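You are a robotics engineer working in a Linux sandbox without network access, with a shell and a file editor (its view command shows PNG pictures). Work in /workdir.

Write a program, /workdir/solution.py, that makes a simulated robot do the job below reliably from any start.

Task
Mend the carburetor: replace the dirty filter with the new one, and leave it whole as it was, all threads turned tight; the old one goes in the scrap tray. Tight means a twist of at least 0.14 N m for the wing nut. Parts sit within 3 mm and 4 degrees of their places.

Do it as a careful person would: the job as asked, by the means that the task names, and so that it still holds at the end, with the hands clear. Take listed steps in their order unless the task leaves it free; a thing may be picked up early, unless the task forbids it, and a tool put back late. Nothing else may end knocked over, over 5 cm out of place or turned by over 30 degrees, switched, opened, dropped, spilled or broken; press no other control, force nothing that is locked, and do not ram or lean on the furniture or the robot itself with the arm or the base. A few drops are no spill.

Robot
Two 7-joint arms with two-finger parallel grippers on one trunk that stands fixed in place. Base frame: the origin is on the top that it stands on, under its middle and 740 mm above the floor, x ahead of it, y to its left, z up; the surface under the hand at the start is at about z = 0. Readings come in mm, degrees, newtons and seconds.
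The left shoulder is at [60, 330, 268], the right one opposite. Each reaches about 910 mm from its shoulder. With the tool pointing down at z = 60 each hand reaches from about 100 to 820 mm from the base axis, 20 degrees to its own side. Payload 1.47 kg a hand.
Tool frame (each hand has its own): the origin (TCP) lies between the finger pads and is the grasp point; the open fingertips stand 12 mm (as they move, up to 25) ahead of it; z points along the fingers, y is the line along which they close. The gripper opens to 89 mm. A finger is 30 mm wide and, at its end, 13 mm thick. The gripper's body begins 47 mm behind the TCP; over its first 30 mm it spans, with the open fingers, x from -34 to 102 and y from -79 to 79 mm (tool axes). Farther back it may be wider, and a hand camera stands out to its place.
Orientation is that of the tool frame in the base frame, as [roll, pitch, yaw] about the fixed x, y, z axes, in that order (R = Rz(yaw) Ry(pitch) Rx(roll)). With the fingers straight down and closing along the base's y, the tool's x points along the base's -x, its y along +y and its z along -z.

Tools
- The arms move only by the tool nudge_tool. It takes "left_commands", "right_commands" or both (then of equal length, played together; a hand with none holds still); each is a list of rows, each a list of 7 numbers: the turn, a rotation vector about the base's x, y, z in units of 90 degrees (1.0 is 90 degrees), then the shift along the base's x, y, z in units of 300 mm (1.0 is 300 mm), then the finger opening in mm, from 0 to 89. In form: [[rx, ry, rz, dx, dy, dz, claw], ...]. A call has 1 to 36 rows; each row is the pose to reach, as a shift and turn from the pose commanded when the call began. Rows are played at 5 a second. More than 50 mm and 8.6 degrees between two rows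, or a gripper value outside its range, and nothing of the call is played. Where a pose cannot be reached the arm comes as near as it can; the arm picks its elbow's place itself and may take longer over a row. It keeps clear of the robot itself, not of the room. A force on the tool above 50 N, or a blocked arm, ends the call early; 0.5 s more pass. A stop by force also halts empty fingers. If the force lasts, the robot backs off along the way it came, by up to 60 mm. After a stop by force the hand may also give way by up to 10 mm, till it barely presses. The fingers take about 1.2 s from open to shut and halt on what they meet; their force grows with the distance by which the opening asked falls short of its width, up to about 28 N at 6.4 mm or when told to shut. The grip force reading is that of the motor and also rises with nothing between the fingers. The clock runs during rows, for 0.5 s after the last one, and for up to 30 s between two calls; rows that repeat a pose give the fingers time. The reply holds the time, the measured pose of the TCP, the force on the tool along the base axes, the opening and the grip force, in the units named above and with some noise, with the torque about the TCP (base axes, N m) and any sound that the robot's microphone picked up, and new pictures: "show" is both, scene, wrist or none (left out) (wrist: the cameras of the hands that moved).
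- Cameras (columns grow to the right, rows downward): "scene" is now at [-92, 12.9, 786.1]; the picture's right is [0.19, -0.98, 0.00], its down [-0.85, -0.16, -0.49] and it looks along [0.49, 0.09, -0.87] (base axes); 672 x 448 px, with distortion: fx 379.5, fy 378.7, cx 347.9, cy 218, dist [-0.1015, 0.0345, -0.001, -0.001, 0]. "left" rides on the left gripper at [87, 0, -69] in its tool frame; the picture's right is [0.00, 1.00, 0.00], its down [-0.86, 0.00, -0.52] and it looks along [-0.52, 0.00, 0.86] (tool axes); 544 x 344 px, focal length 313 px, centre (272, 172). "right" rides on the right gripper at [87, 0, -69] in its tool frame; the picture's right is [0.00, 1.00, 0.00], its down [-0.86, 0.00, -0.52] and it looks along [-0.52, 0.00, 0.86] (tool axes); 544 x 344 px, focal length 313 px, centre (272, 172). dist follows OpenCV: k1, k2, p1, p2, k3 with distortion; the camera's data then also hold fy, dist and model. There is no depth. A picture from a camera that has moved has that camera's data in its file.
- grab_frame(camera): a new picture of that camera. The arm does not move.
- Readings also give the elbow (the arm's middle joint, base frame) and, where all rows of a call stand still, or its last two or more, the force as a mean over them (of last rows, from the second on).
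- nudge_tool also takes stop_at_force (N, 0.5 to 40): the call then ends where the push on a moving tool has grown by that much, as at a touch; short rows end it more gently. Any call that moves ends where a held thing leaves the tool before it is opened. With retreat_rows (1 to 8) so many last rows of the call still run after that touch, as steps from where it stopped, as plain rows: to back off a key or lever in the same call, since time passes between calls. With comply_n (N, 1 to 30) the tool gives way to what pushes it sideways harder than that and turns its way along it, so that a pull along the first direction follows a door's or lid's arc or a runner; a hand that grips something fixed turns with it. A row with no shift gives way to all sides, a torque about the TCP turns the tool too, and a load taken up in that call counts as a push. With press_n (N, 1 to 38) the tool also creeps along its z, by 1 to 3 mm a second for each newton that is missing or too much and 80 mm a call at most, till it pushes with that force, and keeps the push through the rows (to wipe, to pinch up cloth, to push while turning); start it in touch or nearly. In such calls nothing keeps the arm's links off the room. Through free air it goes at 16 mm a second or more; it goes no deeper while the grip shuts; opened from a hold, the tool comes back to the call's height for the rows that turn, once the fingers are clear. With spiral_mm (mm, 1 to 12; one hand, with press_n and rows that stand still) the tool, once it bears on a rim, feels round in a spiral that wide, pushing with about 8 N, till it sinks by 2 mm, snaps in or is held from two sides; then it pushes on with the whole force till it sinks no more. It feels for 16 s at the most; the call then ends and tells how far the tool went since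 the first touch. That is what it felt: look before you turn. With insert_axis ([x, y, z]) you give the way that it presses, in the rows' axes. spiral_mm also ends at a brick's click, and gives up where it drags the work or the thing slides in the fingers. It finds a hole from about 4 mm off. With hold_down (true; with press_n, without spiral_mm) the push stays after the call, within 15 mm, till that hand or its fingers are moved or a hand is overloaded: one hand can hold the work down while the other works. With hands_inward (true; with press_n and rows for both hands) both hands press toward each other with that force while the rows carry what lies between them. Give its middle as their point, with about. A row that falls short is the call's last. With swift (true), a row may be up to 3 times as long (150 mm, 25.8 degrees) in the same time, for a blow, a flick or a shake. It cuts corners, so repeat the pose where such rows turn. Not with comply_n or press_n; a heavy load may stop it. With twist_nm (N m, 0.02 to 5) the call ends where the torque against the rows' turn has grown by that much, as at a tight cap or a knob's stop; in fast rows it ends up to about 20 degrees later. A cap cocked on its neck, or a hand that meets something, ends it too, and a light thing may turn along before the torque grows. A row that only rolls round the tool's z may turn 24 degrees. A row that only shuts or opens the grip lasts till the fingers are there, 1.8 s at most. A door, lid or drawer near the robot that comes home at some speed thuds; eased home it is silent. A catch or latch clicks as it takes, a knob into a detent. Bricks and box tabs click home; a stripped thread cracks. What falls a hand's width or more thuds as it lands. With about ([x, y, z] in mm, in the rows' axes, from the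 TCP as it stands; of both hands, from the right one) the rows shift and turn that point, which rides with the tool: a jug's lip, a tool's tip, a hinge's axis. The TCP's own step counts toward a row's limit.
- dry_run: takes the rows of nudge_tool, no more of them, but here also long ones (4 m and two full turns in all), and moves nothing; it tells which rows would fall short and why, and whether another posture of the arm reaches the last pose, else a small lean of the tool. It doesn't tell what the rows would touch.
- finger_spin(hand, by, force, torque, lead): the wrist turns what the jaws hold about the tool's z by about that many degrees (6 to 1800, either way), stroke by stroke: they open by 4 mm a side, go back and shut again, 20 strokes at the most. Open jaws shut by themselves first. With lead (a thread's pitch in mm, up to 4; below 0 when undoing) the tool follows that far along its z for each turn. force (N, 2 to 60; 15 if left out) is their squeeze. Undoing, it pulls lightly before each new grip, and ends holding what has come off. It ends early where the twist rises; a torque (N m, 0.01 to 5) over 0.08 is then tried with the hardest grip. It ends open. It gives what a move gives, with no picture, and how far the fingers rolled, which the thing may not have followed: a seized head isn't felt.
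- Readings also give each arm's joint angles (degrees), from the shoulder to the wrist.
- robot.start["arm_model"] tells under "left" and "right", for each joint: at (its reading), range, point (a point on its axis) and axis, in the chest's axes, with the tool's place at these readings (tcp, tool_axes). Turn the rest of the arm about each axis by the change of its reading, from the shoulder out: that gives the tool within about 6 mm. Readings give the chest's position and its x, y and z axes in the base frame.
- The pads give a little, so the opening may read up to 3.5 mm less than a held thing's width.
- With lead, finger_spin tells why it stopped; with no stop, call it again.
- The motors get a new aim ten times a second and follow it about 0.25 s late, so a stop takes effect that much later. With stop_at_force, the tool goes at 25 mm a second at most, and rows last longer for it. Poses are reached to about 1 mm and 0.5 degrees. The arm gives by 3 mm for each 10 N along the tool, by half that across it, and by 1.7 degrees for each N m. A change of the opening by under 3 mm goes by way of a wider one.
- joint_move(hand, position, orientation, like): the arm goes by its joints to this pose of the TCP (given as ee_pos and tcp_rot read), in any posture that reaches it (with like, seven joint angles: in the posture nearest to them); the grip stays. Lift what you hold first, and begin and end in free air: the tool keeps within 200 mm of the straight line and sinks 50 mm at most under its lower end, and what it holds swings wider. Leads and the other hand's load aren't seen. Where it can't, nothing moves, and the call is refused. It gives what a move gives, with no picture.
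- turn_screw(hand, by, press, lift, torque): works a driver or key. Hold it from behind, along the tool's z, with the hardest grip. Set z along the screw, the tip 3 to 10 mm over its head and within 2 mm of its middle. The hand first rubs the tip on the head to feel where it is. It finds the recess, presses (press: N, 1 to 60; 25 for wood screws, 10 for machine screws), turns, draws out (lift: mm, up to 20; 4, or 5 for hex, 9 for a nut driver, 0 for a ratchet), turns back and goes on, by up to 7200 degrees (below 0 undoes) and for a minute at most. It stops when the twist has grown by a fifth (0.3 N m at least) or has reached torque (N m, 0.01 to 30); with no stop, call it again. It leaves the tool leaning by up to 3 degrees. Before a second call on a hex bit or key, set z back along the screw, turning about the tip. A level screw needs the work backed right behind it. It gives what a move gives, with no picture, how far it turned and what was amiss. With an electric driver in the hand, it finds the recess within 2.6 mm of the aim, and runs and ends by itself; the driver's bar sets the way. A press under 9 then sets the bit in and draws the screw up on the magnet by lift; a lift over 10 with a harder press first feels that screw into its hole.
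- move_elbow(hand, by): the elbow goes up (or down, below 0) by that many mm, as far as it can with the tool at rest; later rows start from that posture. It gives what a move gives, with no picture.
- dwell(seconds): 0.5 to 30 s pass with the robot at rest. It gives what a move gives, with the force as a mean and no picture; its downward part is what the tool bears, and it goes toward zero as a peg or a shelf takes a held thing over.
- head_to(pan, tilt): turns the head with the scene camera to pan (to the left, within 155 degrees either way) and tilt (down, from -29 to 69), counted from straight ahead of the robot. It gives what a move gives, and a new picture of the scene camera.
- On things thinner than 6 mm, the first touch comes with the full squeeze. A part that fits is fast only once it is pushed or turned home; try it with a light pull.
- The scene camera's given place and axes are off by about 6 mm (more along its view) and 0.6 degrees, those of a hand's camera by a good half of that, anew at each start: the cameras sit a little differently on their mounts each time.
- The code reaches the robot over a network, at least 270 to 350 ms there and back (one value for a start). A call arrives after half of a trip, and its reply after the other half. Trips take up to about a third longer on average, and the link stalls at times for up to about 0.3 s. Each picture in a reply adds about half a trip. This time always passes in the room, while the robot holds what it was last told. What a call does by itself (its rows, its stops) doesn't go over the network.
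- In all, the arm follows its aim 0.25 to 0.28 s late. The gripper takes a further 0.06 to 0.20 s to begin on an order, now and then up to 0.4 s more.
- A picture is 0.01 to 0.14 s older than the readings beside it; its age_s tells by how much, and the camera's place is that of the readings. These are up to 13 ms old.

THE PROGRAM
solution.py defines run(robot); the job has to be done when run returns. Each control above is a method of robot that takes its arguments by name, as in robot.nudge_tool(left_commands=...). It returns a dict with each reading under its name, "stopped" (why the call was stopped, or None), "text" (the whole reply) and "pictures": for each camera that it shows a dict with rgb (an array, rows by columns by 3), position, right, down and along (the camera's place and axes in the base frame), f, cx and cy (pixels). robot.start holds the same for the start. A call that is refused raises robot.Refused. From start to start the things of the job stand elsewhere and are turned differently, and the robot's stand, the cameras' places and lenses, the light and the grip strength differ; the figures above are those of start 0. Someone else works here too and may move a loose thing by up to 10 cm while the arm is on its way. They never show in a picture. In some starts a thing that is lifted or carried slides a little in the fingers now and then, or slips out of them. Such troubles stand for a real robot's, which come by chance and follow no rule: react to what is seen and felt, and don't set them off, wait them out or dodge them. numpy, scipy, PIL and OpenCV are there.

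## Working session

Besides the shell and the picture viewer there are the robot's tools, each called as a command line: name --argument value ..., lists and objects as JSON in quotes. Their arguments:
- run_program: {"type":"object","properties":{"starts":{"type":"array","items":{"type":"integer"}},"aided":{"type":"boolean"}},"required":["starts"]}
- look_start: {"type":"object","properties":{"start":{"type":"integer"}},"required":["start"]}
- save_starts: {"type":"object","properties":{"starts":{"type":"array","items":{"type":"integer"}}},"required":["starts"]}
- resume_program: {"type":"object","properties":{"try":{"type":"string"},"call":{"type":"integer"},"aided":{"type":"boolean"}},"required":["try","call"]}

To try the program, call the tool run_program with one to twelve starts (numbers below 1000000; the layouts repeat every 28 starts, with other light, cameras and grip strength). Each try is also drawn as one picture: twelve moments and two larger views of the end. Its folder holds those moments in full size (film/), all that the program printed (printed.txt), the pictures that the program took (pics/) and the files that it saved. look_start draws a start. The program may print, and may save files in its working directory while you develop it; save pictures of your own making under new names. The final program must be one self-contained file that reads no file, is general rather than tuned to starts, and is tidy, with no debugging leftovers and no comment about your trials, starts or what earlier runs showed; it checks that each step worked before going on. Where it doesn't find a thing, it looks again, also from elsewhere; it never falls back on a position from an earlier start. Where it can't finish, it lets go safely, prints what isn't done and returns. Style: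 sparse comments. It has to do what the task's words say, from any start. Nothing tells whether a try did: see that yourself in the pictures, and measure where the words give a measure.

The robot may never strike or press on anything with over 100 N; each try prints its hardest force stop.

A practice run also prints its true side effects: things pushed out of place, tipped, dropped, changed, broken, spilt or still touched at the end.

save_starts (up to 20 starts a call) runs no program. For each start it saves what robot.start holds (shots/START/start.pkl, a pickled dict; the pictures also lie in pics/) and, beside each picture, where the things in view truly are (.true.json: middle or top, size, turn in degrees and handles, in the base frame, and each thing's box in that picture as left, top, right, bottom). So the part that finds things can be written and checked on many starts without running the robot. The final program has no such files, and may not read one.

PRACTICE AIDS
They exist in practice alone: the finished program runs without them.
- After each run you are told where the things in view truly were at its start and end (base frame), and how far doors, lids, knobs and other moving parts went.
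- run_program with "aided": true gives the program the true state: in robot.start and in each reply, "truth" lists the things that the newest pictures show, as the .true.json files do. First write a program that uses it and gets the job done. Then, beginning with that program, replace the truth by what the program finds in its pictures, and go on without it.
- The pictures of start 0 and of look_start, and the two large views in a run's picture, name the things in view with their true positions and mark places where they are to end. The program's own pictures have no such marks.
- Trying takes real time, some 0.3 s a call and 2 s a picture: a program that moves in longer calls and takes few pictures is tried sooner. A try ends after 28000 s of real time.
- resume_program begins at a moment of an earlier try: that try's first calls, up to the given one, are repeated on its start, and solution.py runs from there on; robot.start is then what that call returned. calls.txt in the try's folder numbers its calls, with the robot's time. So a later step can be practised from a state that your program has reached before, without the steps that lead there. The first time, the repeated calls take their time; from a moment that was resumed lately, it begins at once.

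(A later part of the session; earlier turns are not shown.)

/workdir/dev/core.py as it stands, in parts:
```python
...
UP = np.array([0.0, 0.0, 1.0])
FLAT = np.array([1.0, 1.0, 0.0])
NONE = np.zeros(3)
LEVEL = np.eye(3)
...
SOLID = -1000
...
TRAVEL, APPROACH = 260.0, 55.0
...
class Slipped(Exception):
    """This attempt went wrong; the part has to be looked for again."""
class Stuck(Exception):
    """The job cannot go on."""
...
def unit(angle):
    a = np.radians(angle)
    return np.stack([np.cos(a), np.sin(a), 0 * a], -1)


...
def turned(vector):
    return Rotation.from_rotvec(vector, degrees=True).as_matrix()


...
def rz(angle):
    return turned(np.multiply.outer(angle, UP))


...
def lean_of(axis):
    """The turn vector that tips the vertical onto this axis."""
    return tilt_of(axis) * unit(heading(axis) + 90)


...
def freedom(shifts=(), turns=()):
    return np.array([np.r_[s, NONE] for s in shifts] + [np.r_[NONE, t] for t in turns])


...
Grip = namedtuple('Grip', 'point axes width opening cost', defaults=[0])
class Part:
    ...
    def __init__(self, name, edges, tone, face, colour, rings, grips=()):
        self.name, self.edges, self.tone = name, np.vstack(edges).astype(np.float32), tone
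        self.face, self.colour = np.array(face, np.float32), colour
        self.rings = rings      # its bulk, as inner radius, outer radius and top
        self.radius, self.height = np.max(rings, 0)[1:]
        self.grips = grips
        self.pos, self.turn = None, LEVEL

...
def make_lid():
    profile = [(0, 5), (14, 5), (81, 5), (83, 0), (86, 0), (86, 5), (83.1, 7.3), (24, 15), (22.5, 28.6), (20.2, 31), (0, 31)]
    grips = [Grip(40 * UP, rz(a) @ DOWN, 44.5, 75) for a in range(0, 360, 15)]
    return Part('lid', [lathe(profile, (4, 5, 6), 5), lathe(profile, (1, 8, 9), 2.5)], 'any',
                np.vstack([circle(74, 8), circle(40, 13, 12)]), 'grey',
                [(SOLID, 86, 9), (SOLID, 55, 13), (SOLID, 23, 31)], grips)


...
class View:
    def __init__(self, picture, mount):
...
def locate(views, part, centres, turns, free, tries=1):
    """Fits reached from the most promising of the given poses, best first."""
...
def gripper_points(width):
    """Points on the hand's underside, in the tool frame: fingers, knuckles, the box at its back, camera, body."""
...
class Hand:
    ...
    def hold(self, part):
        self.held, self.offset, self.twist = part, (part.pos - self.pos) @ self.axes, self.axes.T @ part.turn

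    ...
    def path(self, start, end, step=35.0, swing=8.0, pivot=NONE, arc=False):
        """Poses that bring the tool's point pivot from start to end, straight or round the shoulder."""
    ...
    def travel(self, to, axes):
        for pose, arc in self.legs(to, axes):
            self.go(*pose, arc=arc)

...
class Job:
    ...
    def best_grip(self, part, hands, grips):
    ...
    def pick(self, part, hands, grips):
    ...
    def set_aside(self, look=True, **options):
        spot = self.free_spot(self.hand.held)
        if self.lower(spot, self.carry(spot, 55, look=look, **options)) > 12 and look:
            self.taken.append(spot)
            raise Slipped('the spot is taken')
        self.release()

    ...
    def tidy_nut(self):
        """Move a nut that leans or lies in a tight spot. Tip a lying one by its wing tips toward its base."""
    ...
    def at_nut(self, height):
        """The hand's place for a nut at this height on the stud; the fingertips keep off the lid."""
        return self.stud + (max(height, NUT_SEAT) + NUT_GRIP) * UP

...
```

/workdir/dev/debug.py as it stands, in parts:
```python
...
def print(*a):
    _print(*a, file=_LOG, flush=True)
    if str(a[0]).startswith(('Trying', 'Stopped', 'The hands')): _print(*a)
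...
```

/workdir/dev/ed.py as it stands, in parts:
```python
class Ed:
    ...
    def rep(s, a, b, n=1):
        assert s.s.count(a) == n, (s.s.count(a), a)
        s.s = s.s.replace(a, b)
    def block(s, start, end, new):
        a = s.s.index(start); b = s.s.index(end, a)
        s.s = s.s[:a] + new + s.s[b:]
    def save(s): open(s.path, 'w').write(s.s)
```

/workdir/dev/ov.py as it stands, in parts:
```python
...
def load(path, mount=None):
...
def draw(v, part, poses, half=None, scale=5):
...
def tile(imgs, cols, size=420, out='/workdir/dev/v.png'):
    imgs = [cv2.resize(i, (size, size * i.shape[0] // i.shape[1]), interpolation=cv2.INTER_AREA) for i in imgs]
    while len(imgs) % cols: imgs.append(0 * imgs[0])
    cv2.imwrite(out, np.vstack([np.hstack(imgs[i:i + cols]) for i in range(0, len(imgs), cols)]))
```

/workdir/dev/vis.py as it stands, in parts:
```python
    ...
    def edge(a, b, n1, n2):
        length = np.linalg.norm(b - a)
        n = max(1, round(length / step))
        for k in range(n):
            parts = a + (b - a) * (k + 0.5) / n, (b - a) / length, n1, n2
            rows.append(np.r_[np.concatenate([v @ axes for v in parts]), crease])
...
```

```bash
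cd /workdir; sed -n 830,1240p dev/core.py
```

```text
        x = least_squares(errors, np.zeros(8), loss='soft_l1').x
        if np.abs(errors(x)).max() > 8:
            return None
        hand.mount = x[:6]
        if not known:
            self.stud = self.stud + np.r_[x[6:], 0]
        return views

    def survey(self):
        hand = self.right
        for view in self.overviews():
            rough = self.level_fits([view], self.lid, np.array([300, 0, 0]), 500, [LID_SEAT])[0]
            if not rough.good() or hand.strain(rough.pos + 100 * UP, attitude(hand.mid_yaw(rough.pos), NONE)) > 100:
                continue
            self.lid.pos, self.stud = rough.pos, rough.pos * FLAT
            mid = hand.mid_yaw(self.stud)
            poses = [(mid + 125, 310), (mid + 35, 245), (mid - 55, 300), (mid - 145, 245)]
            views = self.calibrate(hand, self.lid, poses, False)
            if views and self.nut_on_stud(views, NUT_SEAT):
                break
            hand.park()
        else:
            raise Stuck('the carburetor and its wing nut are not to be found')
        self.lid.pos, self.old.pos = self.stud + LID_SEAT * UP, self.stud + PAN * UP
        self.head_mount[:3] = view.axes @ (self.lid.pos - rough.pos)
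        view.remount(self.head_mount)
        self.bare(view)
        for part in (self.new, self.tray):
            fit = self.level_fits([view], part, self.stud, 450, [0])[0]
            if fit.good():
                part.pos, part.turn = fit.pos, fit.turn
        if self.new.pos is None:
            self.find(self.new, [hand])

    # ---- picking and placing

    def best_grip(self, part, hands, grips):
        options = []
        for grip in grips:
            pos, axes = part.pos + part.turn @ grip.point, part.turn @ grip.axes
            if not any(norm(pos - p) < 12 and (axes * a).sum() > 2.6 for p, a in self.blocked):
                options += [(grip.cost + 800 * (hand not in hands), hand, pos, axes, grip.opening, grip)
                            for hand in self.hands]
        return self.choose(options, part)

    def pick(self, part, hands, grips):
        for _ in range(4):
            best = self.best_grip(part, hands, grips)
            if best is None:
                raise Stuck(f'the {part.name} is out of reach')
            _, hand, pos, axes, _, grip = best
            self.use(hand).claw = grip.opening
            hand.travel(pos - APPROACH * axes[:, 2], axes)
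            if self.track(part) < 4:
                break
        else:
            raise Slipped(f'the {part.name} does not keep still')
        pos, axes = part.pos + part.turn @ grip.point, part.turn @ grip.axes
        hand.travel(pos - 40 * axes[:, 2], axes)
        if hand.touch(pos, 6) and norm(hand.pos - pos) > 3:
            self.blocked.append((pos, axes))
            raise Slipped(f'the hand met something above the {part.name}')
        if hand.pinch(grip.width) < -4:
            raise Slipped(f'missed the {part.name}')
        part.pos = part.pos + hand.axes[:, 1] * ((hand.pos - pos) @ hand.axes[:, 1])
        hand.hold(part)
        hand.go(hand.aim - 15 * hand.axes[:, 2], step=5)

    def over(self, goal, yaw):
        """The hand's pose that stands the held part level at the goal."""
        axes = attitude(yaw, NONE)
        tilt = lean_of((axes @ self.hand.twist)[:, 2])
        if norm(tilt) > 2.5:
            axes = turned(-tilt) @ axes
        return goal - axes @ self.hand.offset, axes

    def carry(self, goal, above, rolls=range(-165, 166, 3), look=True):
        """Bring the held part to a height above the goal. Tells the yaw it is held at."""
        hand, part = self.hand, self.hand.held
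        options = []
        for yaw in hand.mid_yaw(goal) + np.array(rolls):
            pos, axes = self.over(goal, yaw)
            as_it_was = abs(heading((axes @ hand.twist)[:, 0])) if part is self.lid else 0
            options.append((as_it_was, hand, pos, axes, hand.width + 20, yaw))
        best = options[0] if len(options) == 1 else self.choose(options, part)
        if best is None:
            self.taken.append(goal)
            raise Slipped(f'no room to set the {part.name} down')
        yaw = best[-1]
        pos, axes = self.over(goal, yaw)
        hand.travel(pos * FLAT + TRAVEL * UP, axes)
        if look:
            self.check_hold()
        if above is not None:
            hand.travel(*self.over(goal + above * UP, yaw))
        return yaw

    def lower(self, goal, yaw, force=4):
        """Set the held part down by feel. Tells how far above the goal it touched."""
        hand = self.hand
        pos, axes = self.over(goal, yaw)
        hand.travel(pos * FLAT + hand.aim[2] * UP, axes)
        if not (hand.aim[2] > pos[2] + 10 and hand.touch(pos + 7 * UP, force + 1)):
            if not hand.touch(pos - 10 * UP, force, 1.5):
                raise Slipped(f'the {hand.held.name} touched nothing')
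        return hand.pos[2] - pos[2]

    def release(self):
        hand = self.hand
        hand.open(max(hand.width + 22, 48 if hand.held is self.nut else 0))
        hand.go(hand.aim - 45 * hand.axes[:, 2], step=20)

    def set_aside(self, look=True, **options):
        spot = self.free_spot(self.hand.held)
        if self.lower(spot, self.carry(spot, 55, look=look, **options)) > 12 and look:
            self.taken.append(spot)
            raise Slipped('the spot is taken')
        self.release()

    def seat(self, height, above):
        goal = self.stud + height * UP
        yaw = self.carry(goal, above)
        self.check_hold()
        self.lower(goal, yaw, 5)
        self.release()

    def scrap(self):
        rim = [np.vstack([circle(r, z)[[i - 1, i]] for r in (56, 84) for z in (-2, 52)]) for i in range(24)]
        for _ in range(3):
            goal = self.tray.pos + TRAY_FLOOR * UP
            yaw = self.carry(goal, None)
            if self.track(self.tray, 15, [self.old.pos + piece @ self.old.turn.T for piece in rim]) < 15:
                break
        self.hand.travel(*self.over(goal + 45 * UP, yaw))
        self.lower(goal, yaw)
        self.release()

    def recover(self):
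        """After a mishap: put down what is still held, and lift the empty hand clear."""
        hand = self.hand
        for attempt in range(4):
            try:
                if hand.held and hand.width > hand.claw + 3:
                    hand.rise()
                    self.set_aside(look=attempt == 0)
                elif hand.claw < 40:
                    hand.open(max(hand.width + 22, 44))
                hand.rise()
                return
            except Slipped:
                pass
        raise Stuck('the hand cannot get clear')

    def take(self, part, hands):
        """Get the part into one of these hands, or else make that easier for the next attempt."""
        if part is self.nut and (part.tilt > 20 or not self.best_grip(part, hands, part.grips)):
            self.tidy_nut()
            return False
        self.pick(part, hands, part.grips)
        if self.hand not in hands:
            self.set_aside()
        return self.hand in hands

    def bring(self, part, hands, place, done):
        for _ in range(ATTEMPTS):
            try:
                if part is self.old:
                    self.find(self.tray, hands)
                self.find(part, hands)
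                if done(part):
                    return
                if self.take(part, hands):
                    place()
            except Slipped as mishap:
                print(f'Trying again: {mishap}.')
                self.recover()
        raise Stuck(f'the {part.name} will not go to its place')

    def is_aside(self, part):
        return part.pos[2] < 12 and part.tilt < 5 and norm(part.pos - self.stud) > 110 + part.radius

    def is_scrapped(self, part):
        return np.abs((part.pos - self.tray.pos) @ self.tray.turn)[:2].max() < 40 and part.pos[2] < 10 and part.tilt < 5

    def is_seated(self, part, height):
        return norm(part.pos * FLAT - self.stud) < 2.3 and abs(part.pos[2] - height) < 1.8 and part.tilt < 2

    # ---- the wing nut

    def nut_on_stud(self, views, height):
        yaws, heights = (a.ravel() for a in np.meshgrid(np.arange(0, 180, 3), height + np.arange(-3, 4)))
        fit = locate(views, self.nut, self.stud + np.outer(heights, UP), rz(yaws),
                     freedom([0.5 * LEVEL[0], 0.5 * LEVEL[1], UP], [4 * UP]), 3)[0]
        if fit.good(0.45):
            self.nut.pos, self.nut.turn = self.stud + max(fit.pos[2], height) * UP, fit.turn
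        return fit.good(0.45)

    def low_grip(self, spot, yaw, lean, width, cost):
        """A grip on the nut with the fingertips at this spot, just clear of what it rests on."""
        nut, axes = self.nut, attitude(yaw, lean * unit(yaw + 90))
        tips = spot * FLAT + (max(nut.pos[2] - nut.depth(nut.turn), 0) + 1.5 + 15 * abs(axes[2, 0])) * UP
        point = tips + 15 * axes[2, 0] * axes[:, 0] * FLAT - fingertip(width) * axes[:, 2]
        return Grip((point - nut.pos) @ nut.turn, nut.turn.T @ axes, width, 56, cost)

    def tidy_nut(self):
        """Move a nut that leans or lies in a tight spot. Tip a lying one by its wing tips toward its base."""
        nut = self.nut
        along, tilt = heading(nut.turn[:, 2 if nut.tilt < 150 else 1]), nut.tilt
        tips = nut.pos + 14 * nut.turn[:, 2]
        grips = [self.low_grip(tips + 8 * unit(along), along + 180, 0, 36, 0), self.low_grip(tips, along, 0, 36, 400)]
        if tilt > 70 and self.best_grip(nut, self.hands, grips):
            self.pick(nut, [self.right], grips)
            camera_on_top = self.hand.axes[:, 0] @ unit(along) > 0
            angle = 62 if camera_on_top and tilt < 105 else np.clip(tilt - 90, 0, 40)
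        else:
            outline = nut.edges[:, :3] @ nut.turn.T
            self.pick(nut, [self.right], [
                self.low_grip(nut.pos + 7 * nut.turn[:, 2], yaw, lean, 14.5, 30 * np.ptp(outline @ unit(yaw + 90)))
                for yaw in heading(nut.turn[:, 1]) + np.arange(0, 360, 15) for lean in (0, -20, -30, 25, 45)])
            angle = tilt * (tilt <= 70)
        # A stand-in pose at the lowest point of nut and fingers: setting it down level tips the nut back.
        hand, tipped = self.hand, turned(angle * unit(along + 90))
        points = np.vstack([hand.pos - nut.pos + gripper_points(hand.width) @ hand.axes.T,
                            nut.edges[:, :3] @ nut.turn.T])
        nut.pos, nut.turn = nut.pos + (points @ tipped[:, 2]).min() * tipped[:, 2], tipped
        hand.hold(nut)
        self.set_aside(look=False, rolls=np.r_[-125:-69:5, 70:126:5] if angle > 55 else range(-165, 166, 5))

    def at_nut(self, height):
        """The hand's place for a nut at this height on the stud; the fingertips keep off the lid."""
        return self.stud + (max(height, NUT_SEAT) + NUT_GRIP) * UP

    def grip_nut(self, way):
        """Take the nut by its hub, square to the wings, with room to turn it this way. Tells how much room."""
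        hand, nut = self.right, self.nut
        mid = hand.mid_yaw(self.stud)
        yaw = near(heading(nut.turn[:, 0]), mid - 72 * way, 180)
        pos = self.at_nut(nut.pos[2])
        if norm(hand.aim - pos) > 8:
            hand.claw = NUT_OPENING
            hand.travel(pos + 25 * UP, attitude(yaw, NONE))
            if hand.touch(pos, 6):
                raise Slipped('the fingers met the wing nut')
        else:
            hand.open(NUT_OPENING)
            hand.go(pos, yaw, NONE, swing=22)
        if abs(hand.pinch(14.5)) > 3:
            raise Slipped('missed the wing nut')
        return 162 - way * (yaw - mid)

    def turn_nut(self, by, slack=0, **options):
        hand, nut = self.right, self.nut
        yaw, z = hand.yaw, nut.pos[2]
        stopped = hand.move(self.at_nut(z + by * PITCH / 360), yaw + by, **options)
        done = near(hand.yaw, yaw + by / 2) - yaw - slack
        nut.pos, nut.turn = self.stud + (z + done * PITCH / 360) * UP, rz(yaw + done)
        return stopped

    def nut_holds(self):
        hand = self.right
        start = hand.aim
        if not all(hand.touch(start + 8 * UP, 3.5, 1) for _ in range(3)):       # coming free also gives a jolt
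            return False
        hand.go(start)
        return True

    def undo_nut(self):
        hand, nut = self.right, self.nut
        for stroke in range(30):
            slack = 17 if stroke == 0 else 0        # a tight hub slips until the wings meet the pads
            if self.turn_nut(min(self.grip_nut(1), 180 + slack), slack, swing=20):
                raise Slipped('the wing nut did not turn')
            if nut.pos[2] > STUD_TOP - 3 and not self.nut_holds():
                nut.pos = hand.pos - NUT_GRIP * UP
                hand.hold(nut)
                return
        raise Slipped('the wing nut did not come off')

    def start_thread(self):
        hand = self.right
        top = self.stud + (STUD_TOP - 0.5) * UP
        for _ in range(3):
            yaw = self.carry(top, 8, [120])
            self.check_hold()
            for _ in range(3):
                # The picture gives the line of sight to the nut, the touch its place on that line.
                high = self.lower(top, yaw, 3)
                sight = hand.offset - 9 * UP - CAMERA
                hand.offset = hand.offset + sight * high / sight[2]
                if abs(high) < 2:
                    break
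                hand.go(hand.aim + 4 * UP)
            else:
                raise Slipped('the wing nut does not find the stud')
            axis = hand.aim + attitude(hand.yaw, hand.lean) @ hand.offset
            hand.move(axis, hand.yaw - 270, rz(-270) @ hand.lean, pivot=hand.offset, press_n=3)
            if self.nut_holds():
                hand.open(NUT_OPENING)
                return
        raise Slipped('the thread does not catch')

    def tighten(self):
        """Run the nut down until the twist rises, then go on in small steps until it bears the full torque."""
        hand = self.right
        for _ in range(30):
            near_seat = self.nut.pos[2] < NUT_SEAT + 1.3
            if not self.turn_nut(-min(self.grip_nut(-1), 180), swing=6 if near_seat else 15, twist_nm=0.15):
                continue
            if hand.yaw - hand.mid_yaw(self.stud) < -95:
                self.grip_nut(-1)
            for _ in range(22):
                self.turn_nut(-3)
                if hand.torque > TIGHT:
                    return True
        return False

    def see_nut(self, height):
        """Let go of the nut and measure it on the stud."""
        hand = self.right
        hand.open(70)
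        hand.go(self.stud + (height + 50) * UP, lean=NONE)
        return self.nut_on_stud([hand.look()], height)

    def take_nut_off(self):
        hand, nut = self.right, self.nut
        for _ in range(4):
            try:
                self.undo_nut()
                self.set_aside()
                break
            except Slipped as mishap:
                print(f'Trying again: {mishap}.')
                threaded = hand.held is None
                self.recover()
                if not (threaded and self.see_nut(nut.pos[2])):
                    break
        self.bring(nut, self.hands, self.set_aside, self.is_aside)

    def put_nut_on(self):
        nut = self.nut
        for _ in range(ATTEMPTS):
            try:
                self.find(nut, [self.right])
                if nut.pos[2] < NUT_SEAT - 5 or norm(nut.pos * FLAT - self.stud) > 3:
                    if not self.take(nut, [self.right]):
                        continue
                    self.start_thread()
                    if not self.see_nut(STUD_TOP - 2):
                        raise Slipped('the wing nut is not on the stud')
                tight = self.tighten()
                if tight and self.see_nut(NUT_SEAT) and nut.pos[2] < NUT_SEAT + 1.5:
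                    return
                self.take_nut_off()
            except Slipped as mishap:
                print(f'Trying again: {mishap}.')
                self.recover()
        raise Stuck('the wing nut will not tighten on its seat')

    # ---- the steps

    def take_lid_off(self):
        self.bring(self.lid, [self.right], self.set_aside, self.is_aside)

    def scrap_old_filter(self):
        hand = self.use(self.left)
        mid = hand.mid_yaw(self.stud)
        self.calibrate(hand, self.old, [(mid + 90, 300), (mid, 245), (mid - 90, 300)], True)
        self.bring(self.old, [hand], self.scrap, self.is_scrapped)

    def fit_new_filter(self):
        self.bring(self.new, [self.right], lambda: self.seat(PAN, 18), lambda part: self.is_seated(part, PAN))

    def put_lid_on(self):
        self.bring(self.lid, [self.right], lambda: self.seat(LID_SEAT, 45), lambda part: self.is_seated(part, LID_SEAT))

    def stand_clear(self):
        hand = self.hand
        if hand.held or hand.width < 40:
            try:
                self.recover()
            except Stuck:
                hand.touch(hand.aim * FLAT, 4)
                self.release()
        hand.park()


def run(robot):
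    job = Job(robot)
    steps = [('find the carburetor', job.survey), ('take the wing nut off', job.take_nut_off),
             ('take the lid off', job.take_lid_off), ('scrap the dirty filter', job.scrap_old_filter),
             ('fit the new filter', job.fit_new_filter), ('put the lid on', job.put_lid_on),
             ('tighten the wing nut', job.put_nut_on)]
    try:
        while steps:
            steps[0][1]()
            steps.pop(0)
    except (Stuck, Slipped, robot.Refused) as reason:
        print(f'Stopped: {reason}. Not done: {", ".join(name for name, _ in steps)}.')
    try:
        job.stand_clear()
    except (Stuck, Slipped, robot.Refused) as reason:
        print(f'The hands are not clear: {reason}.')
```

```bash
cd /workdir; cat dev/build.sh dev/debug.py dev/x_drop.py dev/cfg.py dev/cfgd.py dev/sum.sh dev/ed.py
```

```text
#!/bin/bash
cd /workdir; cat dev/core.py dev/debug.py "$@" > solution.py; python -m py_compile solution.py


# ======== practice overlay ========
import pickle, time, functools
np.set_printoptions(precision=1, suppress=True, linewidth=200)
_LOG = open('log.txt', 'w'); _print = print
def print(*a):
    _print(*a, file=_LOG, flush=True)
    if str(a[0]).startswith(('Trying', 'Stopped', 'The hands')): _print(*a)
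DBG = dict(n=0, truth={}, t=0, last=None)
NAMES = {'lid': 'air cleaner top', 'scrap tray': 'air scrap'}
def true_pose(part):
    t = DBG['truth'].get(NAMES.get(part.name, part.name))
    if not t: return ''
    if 'centre' not in t: return f"TRUE err {part.pos - np.array(t['top']) * FLAT}" if part.pos is not None else ''
    mid = part.pos + part.turn[:, 2] * part.height / 2 if part.pos is not None else NONE
    return f"TRUE {t['centre']} yaw {t['yaw']} tilt {t['tilt']} err {mid - t['centre']}"
class Spy:
    def __init__(s, robot): s._r = robot; s.start = robot.start; s.Refused = robot.Refused
    def __getattr__(s, name):
        fn = getattr(s._r, name)
        def call(**kw):
            r = fn(**kw)
            DBG['truth'] = {t['name']: t for t in r.get('truth') or []}
            if name in ('grab_frame', 'head_to'):
                cam = kw.get('camera', 'scene'); l = DBG['last'] or s.start
                d = dict(r['pictures'][cam], cam=cam, truth=r.get('truth'))
                if cam != 'scene':
                    h = getattr(DBG['job'], cam); d.update(p=h.pos, R=h.axes, width=h.width, mount=h.mount)
                pickle.dump(d, open(f"{DBG['n']:03d}_{cam}.pkl", 'wb')); print('  pic', DBG['n'], cam); DBG['n'] += 1
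            else:
                DBG['last'] = r
                side = kw.get('hand') or ('left' if 'left_commands' in kw else 'right')
                rows = kw.get(side + '_commands', [])
                opts = {k: v for k, v in kw.items() if not k.endswith('commands') and k not in ('hand', 'position', 'orientation', 'like')}
                j = np.round(r[side + '_joint angles']).astype(int)
                h = getattr(DBG['job'], side)
                ax = Rotation.from_euler('xyz', r[side + '_tcp_rot'], degrees=True).as_matrix(); yaw, lean = yaw_and_lean(ax, h.mid_yaw(np.array(r[side + '_ee_pos'])))
                print('  .', side[0], name[:5], len(rows), opts or '', r[side + '_ee_pos'], f'a{yaw:.0f} l{norm(lean):.0f} w', r[side + '_gripper_width'], 'F', np.array(r.get(side + '_mean force', r[side + '_force'])), 'Mz', r[side + '_moment'][2], 'j3', j[2], 'j7', j[6], 'el', round(r[side + '_elbow'][0]), 't', r['t'])
                if r[side + '_elbow'][0] < -90: print('  !! ELBOW', r[side + '_elbow'])
                std = ('t:', 'left_', 'right_', 'chest', 'head', 'right joints', 'left joints', 'pictures', 'stops so far', 'hardest press')
                for l in r['text'].split('\n'):
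                    if not l.startswith(std): print('     >>', l[:170])
            return r
        return call
def _wrap(name):
    fn = getattr(Job, name)
    def w(self, *a, **k):
        parts = [x for x in a if isinstance(x, Part)] or ([self.hand.held] if self.hand.held else []) or ([self.nut] if 'nut' in name else [])
        t0 = time.time()
        try: out = fn(self, *a, **k)
        except Exception as e:
            print(f'{name} RAISED {e!r}'); raise
        txt = ''
        if isinstance(out, list) and out and isinstance(out[0], Fit):
            txt = ' | '.join(f'{f.pos} t{norm(lean_of(f.turn[:, 2])):.0f} e{f.edges:.2f} c{f.colour:.2f} s{f.seen:.2f} sc{f.score:.2f}' for f in out[:3])
            print(' ', name, parts[0].name if parts else '', txt, f'{time.time() - t0:.1f}s'); return out
        if parts:
            p = parts[0]; f = DBG.get('fit')
            txt = f'{p.name} {p.pos} yaw {heading(p.turn[:, 0]):.0f} tilt {p.tilt:.1f} ' + (f'e{f.edges:.2f} c{f.colour:.2f} s{f.seen:.2f} ' if f else '') + true_pose(p)
        if name == 'check_hold': txt += f' off {self.hand.offset}'
        if name == 'calibrate': txt = f'{a[0].side} mount {np.round(a[0].mount, 2).tolist()} stud {np.round(self.stud, 2).tolist()}'
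        print(name, '' if out is None or isinstance(out, (list, View)) else (out if isinstance(out, (bool, np.bool_)) else np.round(out, 1)), txt)
        return out
    setattr(Job, name, w)
for _n in 'search find settle track check_hold calibrate nut_on_stud free_spot lower nut_holds tighten recover'.split(): _wrap(_n)
_travel = Hand.travel
def _travel2(self, to, axes):
    joints, start, n = self.joints, (self.aim, self.yaw, self.lean), 0
    for end, arc in self.legs(to, axes):
        for pos, yaw, lean in self.path(start, end, arc=arc) + [end] * 2: joints, elbow, gap = self.arm.follow(joints, pos, attitude(yaw, lean)); n += 1
        start = end
    st = self.strain(to, axes)
    _travel(self, to, axes)
    if n > 8: print(f'   pred {st:.0f} el {elbow[0]:.0f} vs {DBG["last"][self.side + "_elbow"][0]:.0f} dq', np.round(joints - self.joints).astype(int))
Hand.travel = _travel2
_locate = locate
def locate(*a, **k):
    out = _locate(*a, **k); DBG['fit'] = out[0]; return out
_init = Job.__init__
def _init2(self, robot): DBG['job'] = self; _init(self, robot)
Job.__init__ = _init2
_run = run
def run(robot): _run(Spy(robot))

def run(robot):
    r = Spy(robot); job = Job(r); h = job.right
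    job.right.mount = np.array(MOUNT); job.left.mount = np.array(MOUNTL); job.stud = np.array(STUD)
    job.lid.pos = job.stud + LID_SEAT * UP; job.old.pos = np.array(OLD); job.new.pos = np.array(NEW); job.tray.pos = job.stud + [-20, 280, 0]
    job.nut.pos = np.array(NUT); job.bare(job.scene())
    part = getattr(job, WHAT); step = job.put_lid_on if WHAT == 'lid' else job.fit_new_filter
    try:
        if WHAT == 'new': job.take_lid_off()
        for off, a in DROPS:
            try:
                job.find(part, [h]); job.pick(part, [h], part.grips); h.rise()
                h.go(h.aim + off * unit(a)); h.open(70); robot.dwell(seconds=2); h.look()
                _print('#### DROPPED', off, a, DBG['truth'].get(NAMES.get(part.name, part.name))); print('#### DROPPED', off, a)
            except Slipped as e: print('Trying again', e)
            job.recover()
            step()
            _print('#### OK', DBG['last']['t']); print('#### OK')
    except (Stuck, Slipped) as e: print('Stopped', e)
    job.stand_clear()

MOUNT = [0.39, -0.68, -5.04, 0.29, 0.12, 0.07]; MOUNTL = [0.46, -1.66, -3.78, 0.05, 0.16, 0.08]; STUD = [299.69, 30.57, 0.0]; OLD = [280., 309, 4]; NEW = [300., 30, 98]; NUT = [384., -86, 0]
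SEED = 3; ROUNDS = 3; MODES = ['near']
CASES = [(143, -54, -74, True), (143, -54, -74, False), (108, -80, -80, False), (115, -20, -30, False), (125, -105, -85, False), (112, -135, -135, False), (152, -60, -45, False)]
WHAT = 'new'; DROPS = [(30, -80), (150, -95), (60, -100), (125, -100), (80, -95), (100, -100)]
#!/bin/bash
# summary of a batch's logs
cd /workdir; for d in runs/$1_*; do n=$(grep -c 'leant' $d/log.txt); [ $n != 0 ] && echo "$d leant $n"; done
grep -h '^tighten' runs/$1_*/log.txt | cut -c1-13 | sort | uniq -c
grep -h '>>' runs/$1_*/log.txt | sed 's/[0-9.-]\+/N/g' | sort | uniq -c | sort -rn | grep -v 'as much as was asked\|torque grew' | cut -c1-150
python - "$1" <<'P'
import sys, glob, re, numpy as np
for log in sorted(glob.glob(f'/workdir/runs/{sys.argv[1]}_*/log.txt')):
    t = open(log).read(); F = [np.array(m.split(), float) for m in re.findall(r' F \[(.*?)\]', t)]
    f = max(F, key=np.linalg.norm)
    print(log[-11:-8], 'Fmax', f, 'nut lowers', re.findall(r'lower (\S+) wing nut \[ ?(?:29|30)', t), 'holds', ''.join(x[0] for x in re.findall(r'nut_holds (\w+)', t)), 'steps', len(re.findall(r'r nudge 2  ', t[t.rfind('torque grew'):])) - 2, 'stops', t.count('torque grew'))
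P
class Ed:
    def __init__(s, path='/workdir/dev/core.py'): s.path = path; s.s = open(path).read()
    def rep(s, a, b, n=1):
        assert s.s.count(a) == n, (s.s.count(a), a)
        s.s = s.s.replace(a, b)
    def block(s, start, end, new):
        a = s.s.index(start); b = s.s.index(end, a)
        s.s = s.s[:a] + new + s.s[b:]
    def save(s): open(s.path, 'w').write(s.s)
```

```bash
cd /workdir; cp dev/core.py dev/core_v6.py; cat > /tmp/e.py <<'E'
import sys; sys.path.insert(0,'/workdir/dev')
from ed import Ed
e = Ed()
e.rep("""Grip = namedtuple('Grip', 'point axes width opening cost', defaults=[0])
""", """Grip = namedtuple('Grip', 'point axes width opening cost', defaults=[0])


def rim_grips(radius, z, lean, width, opening):
    \"\"\"Grips across a round part's edge. The tool points at its middle, or comes from its underside by this lean.\"\"\"
    inward = turned([0, lean - 90, 0])
    return [Grip(radius * unit(a) + z * UP, rz(a) @ inward @ rz(side), width, opening, 10 * lean)
            for a in range(0, 360, 15) for side in (-90, 90)]
""")
e.rep("def __init__(self, name, edges, tone, face, colour, rings, grips=()):", "def __init__(self, name, edges, tone, face, colour, rings, grips=(), edge_grips=()):")
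e.rep("        self.grips = grips\n", "        self.grips, self.edge_grips = grips, edge_grips\n")
e.rep("""    profile = [(0, 5), (14, 5), (81, 5), (83, 0), (86, 0), (86, 5), (83.1, 7.3), (24, 15), (22.5, 28.6), (20.2, 31), (0, 31)]
""", """    profile = [(0, 5), (14, 5), (81, 5), (83, 0), (86, 0), (86, 5), (83.1, 7.3), (24, 15), (22.5, 28.6), (20.2, 31),
               (0, 31)]
""")
e.rep("[(SOLID, 86, 9), (SOLID, 55, 13), (SOLID, 23, 31)], grips)", """[(SOLID, 86, 9), (SOLID, 55, 13), (SOLID, 23, 31)], grips,
                rim_grips(80, 4, 0, 7, 44) + rim_grips(74, -18, 40, 7, 60))""")
e.rep("colour, [(59, 80, 50)], grips)", "colour, [(59, 80, 50)], grips, rim_grips(74, 25, 0, 49.5, 80))")
# cruise height
e.rep("""    def mid_yaw(self, pos):""", """    @property
    def cruise(self):
        \"\"\"The height to travel at. A part that hangs by its rim needs more.\"\"\"
        return TRAVEL + 110 * bool(self.held and abs(self.twist[1, 2]) > 0.7 and self.held.edge_grips)

    def mid_yaw(self, pos):""")
e.rep("""        up = [((self.aim * FLAT + TRAVEL * UP, self.yaw, self.lean), False)] * int(self.aim[2] < TRAVEL - 15)
        down = [((to, yaw, lean), False)] * int(to[2] < TRAVEL - 2)
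        return up + [((to * FLAT + max(TRAVEL, to[2]) * UP, yaw, lean), True)] + down
""", """        high = self.cruise
        up = [((self.aim * FLAT + high * UP, self.yaw, self.lean), False)] * int(self.aim[2] < high - 15)
        down = [((to, yaw, lean), False)] * int(to[2] < high - 2)
        return up + [((to * FLAT + max(high, to[2]) * UP, yaw, lean), True)] + down
""")
e.rep("self.claw, self.held = min(claw, 89), None", "self.claw, self.held = np.clip(claw, 0, 89), None")
e.rep("hand.travel(pos * FLAT + TRAVEL * UP, axes)", "hand.travel(pos * FLAT + hand.cruise * UP, axes)")
e.rep("raise Stuck(f'the {part.name} is out of reach')", "raise Slipped(f'the {part.name} is out of reach')")
e.rep("""        if part is self.nut and (part.tilt > 20 or not self.best_grip(part, hands, part.grips)):
            self.tidy_nut()
            return False
""", """        if part is self.nut and (part.tilt > 20 or not self.best_grip(part, hands, part.grips)):
            self.tidy_nut()
            return False
        if part.tilt > 45 and not self.best_grip(part, hands, part.grips):
            self.lay_flat(part)
            return False
""")
e.rep("""    def seat(self, height, above):""", """    def set_tipped(self, centre, up, outline, **options):
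        \"\"\"Set the held part aside with this direction upward: a stand-in pose at the lowest point is set level.\"\"\"
        hand = self.hand
        points = np.vstack([hand.pos - centre + gripper_points(hand.width) @ hand.axes.T, outline])
        hand.held.pos, hand.held.turn = centre + (points @ up).min() * up, turned(lean_of(up))
        hand.hold(hand.held)
        self.set_aside(look=False, **options)

    def lay_flat(self, part):
        \"\"\"A round part on edge or upside down is taken by its rim and leant so far over that it settles flat.\"\"\"
        self.pick(part, [self.right], part.edge_grips)
        hand = self.hand
        _, y, z = hand.axes.T
        up = turned(62 * np.cross(y, z) * np.sign(hand.twist[1, 2])) @ -z
        self.set_tipped(hand.pos + (part.radius - 6) * z, up, NONE)

    def seat(self, height, above):""")
e.block("        # A stand-in pose at the lowest point of nut", "    def at_nut(", """        self.set_tipped(nut.pos, turned(angle * unit(along + 90)) @ UP, nut.edges[:, :3] @ nut.turn.T,
                        rolls=np.r_[-125:-69:5, 70:126:5] if angle > 55 else range(-165, 166, 5))

""")
e.save()
E
python /tmp/e.py; python - <<'E'
import sys; sys.path.insert(0,'/workdir/dev')
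from core import *
np.set_printoptions(precision=2, suppress=True)
g = make_lid().edge_grips
print(g[0]); print(g[1]); print(g[48])
y,z = np.array([0,1.,0]), np.array([0,0,1.])
print(turned(62*np.cross(y,z)) @ -z)
E
cat runs/046_start100/printed.txt runs/047_start100/printed.txt | cut -c1-220; ls runs/046_start100
```

```text
Grip(point=array([80.,  0.,  4.]), axes=array([[ 0.,  0., -1.],
       [-1.,  0.,  0.],
       [ 0.,  1.,  0.]]), width=7, opening=44, cost=0)
Grip(point=array([80.,  0.,  4.]), axes=array([[ 0., -0., -1.],
       [ 1.,  0.,  0.],
       [ 0., -1.,  0.]]), width=7, opening=44, cost=0)
Grip(point=array([ 74.,   0., -18.]), axes=array([[ 0.  ,  0.64, -0.77],
       [-1.  ,  0.  ,  0.  ],
       [ 0.  ,  0.77,  0.64]]), width=7, opening=60, cost=400)
[ 0.    0.88 -0.47]
#### DROPPED 20 -80 {'name': 'air cleaner top', 'centre': [360.0, -190.0, 16.0], 'size': [172.0, 172.0, 31.0], 'yaw': -52.0, 'tilt': 180, 'foot_top_z': [0.0, 31.0]}
Stopped the lid is out of reach
#### DROPPED 10 -80 {'name': 'air cleaner top', 'centre': [300.0, 30.0, 159.0], 'size': [172.0, 172.0, 31.0], 'yaw': 103.0, 'tilt': 0, 'foot_top_z': [143.0, 174.0]}
#### OK 432.8
#### DROPPED 150 -95 {'name': 'air cleaner top', 'centre': [310.0, -84.0, 86.0], 'size': [172.0, 172.0, 31.0], 'yaw': 86.0, 'tilt': 70, 'foot_top_z': [0.0, 172.0]}
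Trying again: fell short.
Stopped the lid is out of reach
000_scene.pkl
001_right.pkl
002_right.pkl
003_right.pkl
004_right.pkl
005_right.pkl
calls.txt
film
film.png
log.txt
pics
printed.txt
solution.py
```

```bash
cd /workdir; echo "WHAT = 'lid'; DROPS = [(20, -80), (150, -95)]" > dev/cfgd.py; sed -i "s/for _n in 'search find/for _n in 'lay_flat search find/" dev/debug.py; bash dev/build.sh dev/cfg.py dev/cfgd.py dev/x_drop.py
```

```text
(no output)
```

resume_program --try "033_start100" --call 199 --aided true

```text
start 100: the program ran to its end; ended at 1051 s after 228 calls; force stops 0; side effects: none; picture: runs/049_start100/film.png
truly, at the start (base frame, mm): new filter middle [368.0, -196.0, 25.0], turned -109.0 degrees; air cleaner top middle [300.0, 30.0, 159.0], turned 90.0 degrees; wing nut middle [300.0, 30.0, 184.0], turned 90.0 degrees; dirty filter middle [300.0, 30.0, 123.0], turned 90.0 degrees; air scrap top [280.0, 310.0, 4.0], turned 90.0 degrees
truly, at the end (base frame, mm): 
#### DROPPED 20 -80 {'name': 'air cleaner top', 'centre': [419.0, -231.0, 16.0], 'size': [172.0, 172.0, 31.0], 'yaw': -61.0, 'tilt': 180, 'foot_top_z': [0.0, 31.0]}
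Trying again: missed the lid.
Trying again: missed the lid.
Trying again: the lid is no longer there.
Trying again: the lid is no longer there.
Trying again: missed the lid.
Trying again: the lid is no longer there.
Trying again: missed the lid.
Trying again: missed the lid.
Trying again: missed the lid.
Trying again: missed the lid.
Trying again: missed the lid.
Trying again: missed the lid.
Trying again: the lid is no longer there.
Trying again: the lid is no longer there.
Trying again: the lid is no longer there.
Trying again: missed the lid.
Trying again: missed the lid.
Trying again: missed the lid.
Trying again: the lid is no longer there.
Trying again: missed the lid.
Stopped the lid will not go to its place
```

```bash
cd /workdir; grep -v '^  \. \|pred' runs/049_start100/log.txt | cut -c1-260 | sed -n 1,50p; cat dev/t27.py dev/ov.py
```

```text
  pic 0 scene
  pic 1 right
  search lid [300.4  30.3 143. ] t0 e0.90 c1.00 s0.86 sc0.30 | [246.3 132.8   0. ] t0 e0.16 c1.00 s1.00 sc0.11 | [348.3  49.9 143. ] t0 e0.24 c0.67 s0.86 sc0.08 0.3s
settle True lid [300.3  30.5 142.4] yaw -0 tilt 0.5 e0.89 c1.00 s0.86 TRUE [301.0, 30.0, 159.0] yaw 90.0 tilt 0 err [-0.7  0.3 -1.1]
find  lid [300.3  30.5 142.4] yaw -0 tilt 0.5 e0.89 c1.00 s0.86 TRUE [301.0, 30.0, 159.0] yaw 90.0 tilt 0 err [-0.7  0.3 -1.1]
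  pic 2 right
track 0.2 lid [300.5  30.3 142.4] yaw -0 tilt 0.5 e0.93 c1.00 s0.92 TRUE [301.0, 30.0, 159.0] yaw 90.0 tilt 0 err [-0.5  0.2 -1.1]
  pic 3 right
#### DROPPED 20 -80
recover  
  pic 4 right
  search lid [179.9 206.1 111.3] t110 e0.61 c0.25 s0.64 sc0.06 | [220.3 207.4  66.9] t56 e0.81 c0.01 s0.31 sc0.05 | [245.5 140.4 128.3] t52 e0.75 c0.08 s0.28 sc0.05 7.0s
  pic 5 scene
  search lid [ 424.2 -229.     0. ] t0 e0.74 c1.00 s1.00 sc0.36 | [ 418.1 -224.6   26.3] t180 e0.88 c1.00 s1.00 sc0.31 | [ 418.8 -224.8   25.4] t179 e0.87 c1.00 s1.00 sc0.31 4.8s
  pic 6 right
  search lid [ 418.7 -230.3   24.5] t2 e0.72 c1.00 s1.00 sc0.35 | [ 418.7 -230.1   24.7] t2 e0.72 c1.00 s1.00 sc0.35 | [ 418.8 -231.    22.8] t3 e0.72 c1.00 s1.00 sc0.35 5.4s
settle True lid [ 418.7 -230.3   24.5] yaw 0 tilt 1.9 e0.72 c1.00 s1.00 TRUE [419.0, -231.0, 16.0] yaw -61.0 tilt 180 err [ 0.   1.1 24. ]
find  lid [ 418.7 -230.3   24.5] yaw 0 tilt 1.9 e0.72 c1.00 s1.00 TRUE [419.0, -231.0, 16.0] yaw -61.0 tilt 180 err [ 0.   1.1 24. ]
  pic 7 right
track 0.8 lid [ 419.1 -229.7   24.5] yaw 0 tilt 1.9 e0.63 c1.00 s1.00 TRUE [419.0, -231.0, 16.0] yaw -61.0 tilt 180 err [ 0.5  1.7 24. ]
Trying again: missed the lid.
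recover  
  pic 8 right
  search lid [ 418.6 -230.    25.4] t1 e0.70 c1.00 s1.00 sc0.35 | [ 418.8 -230.9   22.7] t3 e0.72 c1.00 s1.00 sc0.35 | [ 418.7 -230.7   23.5] t2 e0.71 c1.00 s1.00 sc0.35 5.6s
settle False lid None yaw 0 tilt 1.9 e0.72 c1.00 s1.00 TRUE [419.0, -231.0, 16.0] yaw -61.0 tilt 180 err [-419.  231.  -16.]
  pic 9 right
  search lid [ 418.6 -231.4   21.2] t4 e0.73 c1.00 s1.00 sc0.34 | [ 418.6 -231.3   21.3] t3 e0.73 c1.00 s1.00 sc0.34 | [ 418.6 -230.4   30.4] t180 e0.88 c1.00 s1.00 sc0.28 8.9s
settle True lid [ 419.1 -230.2   25.4] yaw 0 tilt 1.4 e0.72 c1.00 s1.00 TRUE [419.0, -231.0, 16.0] yaw -61.0 tilt 180 err [ 0.5  1.  24.9]
find  lid [ 419.1 -230.2   25.4] yaw 0 tilt 1.4 e0.72 c1.00 s1.00 TRUE [419.0, -231.0, 16.0] yaw -61.0 tilt 180 err [ 0.5  1.  24.9]
  pic 10 right
track 0.7 lid [ 419.8 -230.5   25.4] yaw 0 tilt 1.4 e0.62 c1.00 s1.00 TRUE [419.0, -231.0, 16.0] yaw -61.0 tilt 180 err [ 1.1  0.7 24.9]
Trying again: missed the lid.
recover  
  pic 11 right
  search lid [ 412.3 -233.2    9.7] t7 e0.75 c1.00 s1.00 sc0.34 | [ 412.6 -233.6    9.8] t8 e0.75 c1.00 s1.00 sc0.34 | [ 412.2 -233.4    9.4] t8 e0.75 c1.00 s1.00 sc0.34 4.6s
settle False lid None yaw 0 tilt 1.4 e0.74 c1.00 s1.00 TRUE [419.0, -231.0, 16.0] yaw -61.0 tilt 180 err [-419.  231.  -16.]
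  pic 12 right
  search lid [ 418.8 -230.2   24.1] t2 e0.71 c1.00 s1.00 sc0.35 | [ 418.9 -230.3   30.7] t179 e0.88 c1.00 s1.00 sc0.29 | [ 418.9 -230.3   30.7] t179 e0.88 c1.00 s1.00 sc0.29 8.1s
settle True lid [ 419.  -230.2   24.5] yaw -0 tilt 1.9 e0.71 c1.00 s1.00 TRUE [419.0, -231.0, 16.0] yaw -61.0 tilt 180 err [ 0.5  0.7 23.9]
find  lid [ 419.  -230.2   24.5] yaw -0 tilt 1.9 e0.71 c1.00 s1.00 TRUE [419.0, -231.0, 16.0] yaw -61.0 tilt 180 err [ 0.5  0.7 23.9]
  pic 13 right
track RAISED Slipped('the lid is no longer there')
Trying again: the lid is no longer there.
recover  
  pic 14 right
  search lid [ 417.9 -229.    21.8] t2 e0.71 c1.00 s1.00 sc0.37 | [ 417.8 -229.3   22. ] t2 e0.72 c1.00 s1.00 sc0.37 | [ 418.1 -229.    21.4] t3 e0.71 c1.00 s1.00 sc0.37 4.2s
settle False lid None yaw -0 tilt 1.9 e0.72 c1.00 s1.00 TRUE [419.0, -231.0, 16.0] yaw -61.0 tilt 180 err [-419.  231.  -16.]
  pic 15 right
  search lid [ 419.2 -230.4   25.4] t1 e0.71 c1.00 s1.00 sc0.36 | [ 418.7 -230.1   24.1] t2 e0.72 c1.00 s1.00 sc0.35 | [ 418.9 -230.4   30.9] t179 e0.88 c1.00 s1.00 sc0.29 8.3s
settle True lid [ 419.3 -230.5   25.9] yaw -0 tilt 1.2 e0.71 c1.00 s1.00 TRUE [419.0, -231.0, 16.0] yaw -61.0 tilt 180 err [ 0.5  0.3 25.4]
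"""search for a big part on saved pictures, other things from the truth"""
import sys, glob, time, re; sys.path.insert(0, '/workdir/dev')
from ov import *
import t17
TN = {'lid': 'air cleaner top', 'new': 'new filter', 'old': 'dirty filter', 'nut': 'wing nut'}
def job_for(d):
    j = Job(t17.R); m = re.search(r'stud \[([-0-9.]+), ([-0-9.]+)', open(d + '/log.txt').read())
    j.stud = np.array([float(m[1]), float(m[2]), 0]) if m else np.array([300., 30, 0])
    j.bare(load(sorted(glob.glob(d + '/*_scene.pkl'))[0])); j.tray.pos = j.stud + [-20, 280, 0]
    return j
def update(j, v, truths):
    truths.update(v.truth)
    for k, n in TN.items():
        t = truths.get(n); p = getattr(j, k)
        if t and t['tilt'] < 2: p.pos = np.array(t['centre']) - p.height / 2 * UP
        else: p.pos = None
if __name__ == '__main__':
    what = sys.argv[1]
    for spec in sys.argv[2:]:
        d, a, b = spec.split(':'); d = glob.glob('/workdir/runs/' + d + '*')[0]; j = job_for(d); truths = {}
        for f in sorted(glob.glob(d + '/*.pkl')):
            n = int(f.split('/')[-1][:3])
            if n > int(b): break
            v = load(f); update(j, v, truths)
            if n < int(a): continue
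            part = getattr(j, what); t = truths[TN[what]]; scene = v.d['cam'] == 'scene'
            ax = v.axes[2] * 0.86 + v.axes[1] * 0.08
            around = j.stud if scene else (v.eye - ax * v.eye[2] / ax[2]) * FLAT
            t0 = time.time(); fits = j.search([j.unclutter(v, part)], part, around, 450 if scene else 150)
            print(f[14:], t['centre'], t['tilt'], f'd{np.abs(np.array(t["centre"]) - around)[:2].max():.0f}', f'{time.time() - t0:.1f}s', ' | '.join(
                f'err{norm(x.pos + x.turn[:, 2] * part.height / 2 - t["centre"]):.0f} z{x.pos[2]:.0f} t{tilt_of(x.turn[:, 2]):.0f} e{x.edges:.2f} c{x.colour:.2f} s{x.seen:.2f} sc{x.score:.2f}' for x in fits[:3]), flush=True)
"""helpers: load a dumped picture as core.View and draw a part on it"""
import sys, pickle, numpy as np, cv2, math
sys.path.insert(0, '/workdir/dev')
import core
from core import *
np.set_printoptions(precision=1, suppress=True, linewidth=200)
NAMES = {'lid': 'air cleaner top', 'scrap tray': 'air scrap'}
def load(path, mount=None):
    d = pickle.load(open(path, 'rb'))
    hidden = []
    if d['cam'] != 'scene':
        tip, y = fingertip(d['width']), d['width'] / 2
        outline = (-1, 1.5), (9, 1.5), (16, -18), (30, -40), (-1, -45)
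        hidden = [np.array([(x, s * (y + dy), tip + dz) for x in (-16, 16) for dy, dz in outline]) @ d['R'].T + d['p'] for s in (-1, 1)]
    v = View(d, d.get("mount", np.zeros(6)) if mount is None else mount).hide(hidden)
    v.d = d
    v.truth = {t['name']: t for t in d.get('truth') or []}
    return v
def draw(v, part, poses, half=None, scale=5):
    c = np.array(v.pixels(poses[0][0] + poses[0][1][:, 2] * part.height / 2))
    half = half or int(part.radius * 1.5 * v.focal[0] / norm(poses[0][0] - v.eye))
    M = np.array([[scale, 0, scale * (half - c[0])], [0, scale, scale * (half - c[1])]], float)
    img = cv2.warpAffine(np.ascontiguousarray(v.picture['rgb'][..., ::-1]), M, (2 * half * scale,) * 2, flags=cv2.INTER_CUBIC)
    for (pos, turn), col in zip(poses, [(0, 0, 255), (0, 255, 255), (255, 0, 0)]):
        e, w, _, _ = v.match(part, 0.7, pos[None], turn[None])
        x, y = v.pixels(pos + part.edges[:, :3] @ turn.T)
        for a, b, ww in zip(x, y, w[0]):
            if ww > 0.2: cv2.circle(img, (int(round((a - c[0] + half) * scale)), int(round((b - c[1] + half) * scale))), 1, col, -1)
    return img
def tile(imgs, cols, size=420, out='/workdir/dev/v.png'):
    imgs = [cv2.resize(i, (size, size * i.shape[0] // i.shape[1]), interpolation=cv2.INTER_AREA) for i in imgs]
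    while len(imgs) % cols: imgs.append(0 * imgs[0])
    cv2.imwrite(out, np.vstack([np.hstack(imgs[i:i + cols]) for i in range(0, len(imgs), cols)]))
```

```bash
cd /workdir; python - <<'E'
import sys; sys.path.insert(0,'dev')
from ov import *
lid = make_lid()
ims=[]
for n in ('006','009'):
    v = load(f'runs/049_start100/{n}_right.pkl')
    f = locate([v], lid, np.array([418.6,-230.4,30.4]), turned([180,0,0]), freedom(2*LEVEL, 2*LEVEL[:2]))[0]
    g = locate([v], lid, np.array([418.6,-230.4,24.4]), LEVEL, freedom(2*LEVEL, 2*LEVEL[:2]))[0]
    print(f.pos, f.edges, f.score, g.pos, g.edges, g.score)
    ims += [draw(v, lid, [(f.pos,f.turn)], scale=3), draw(v, lid, [(g.pos,g.turn)], scale=3)]
tile(ims, 2, 560)
E
```

```text
[ 418.4 -230.    31.3] 0.87876743 0.28016161918640137 [ 418.6 -230.3   24.5] 0.7217948 0.3495852053165436
[ 419.2 -230.3   31.8] 0.8815778 0.2826457917690277 [ 419.6 -230.3   26. ] 0.7177962 0.35364994406700134
```

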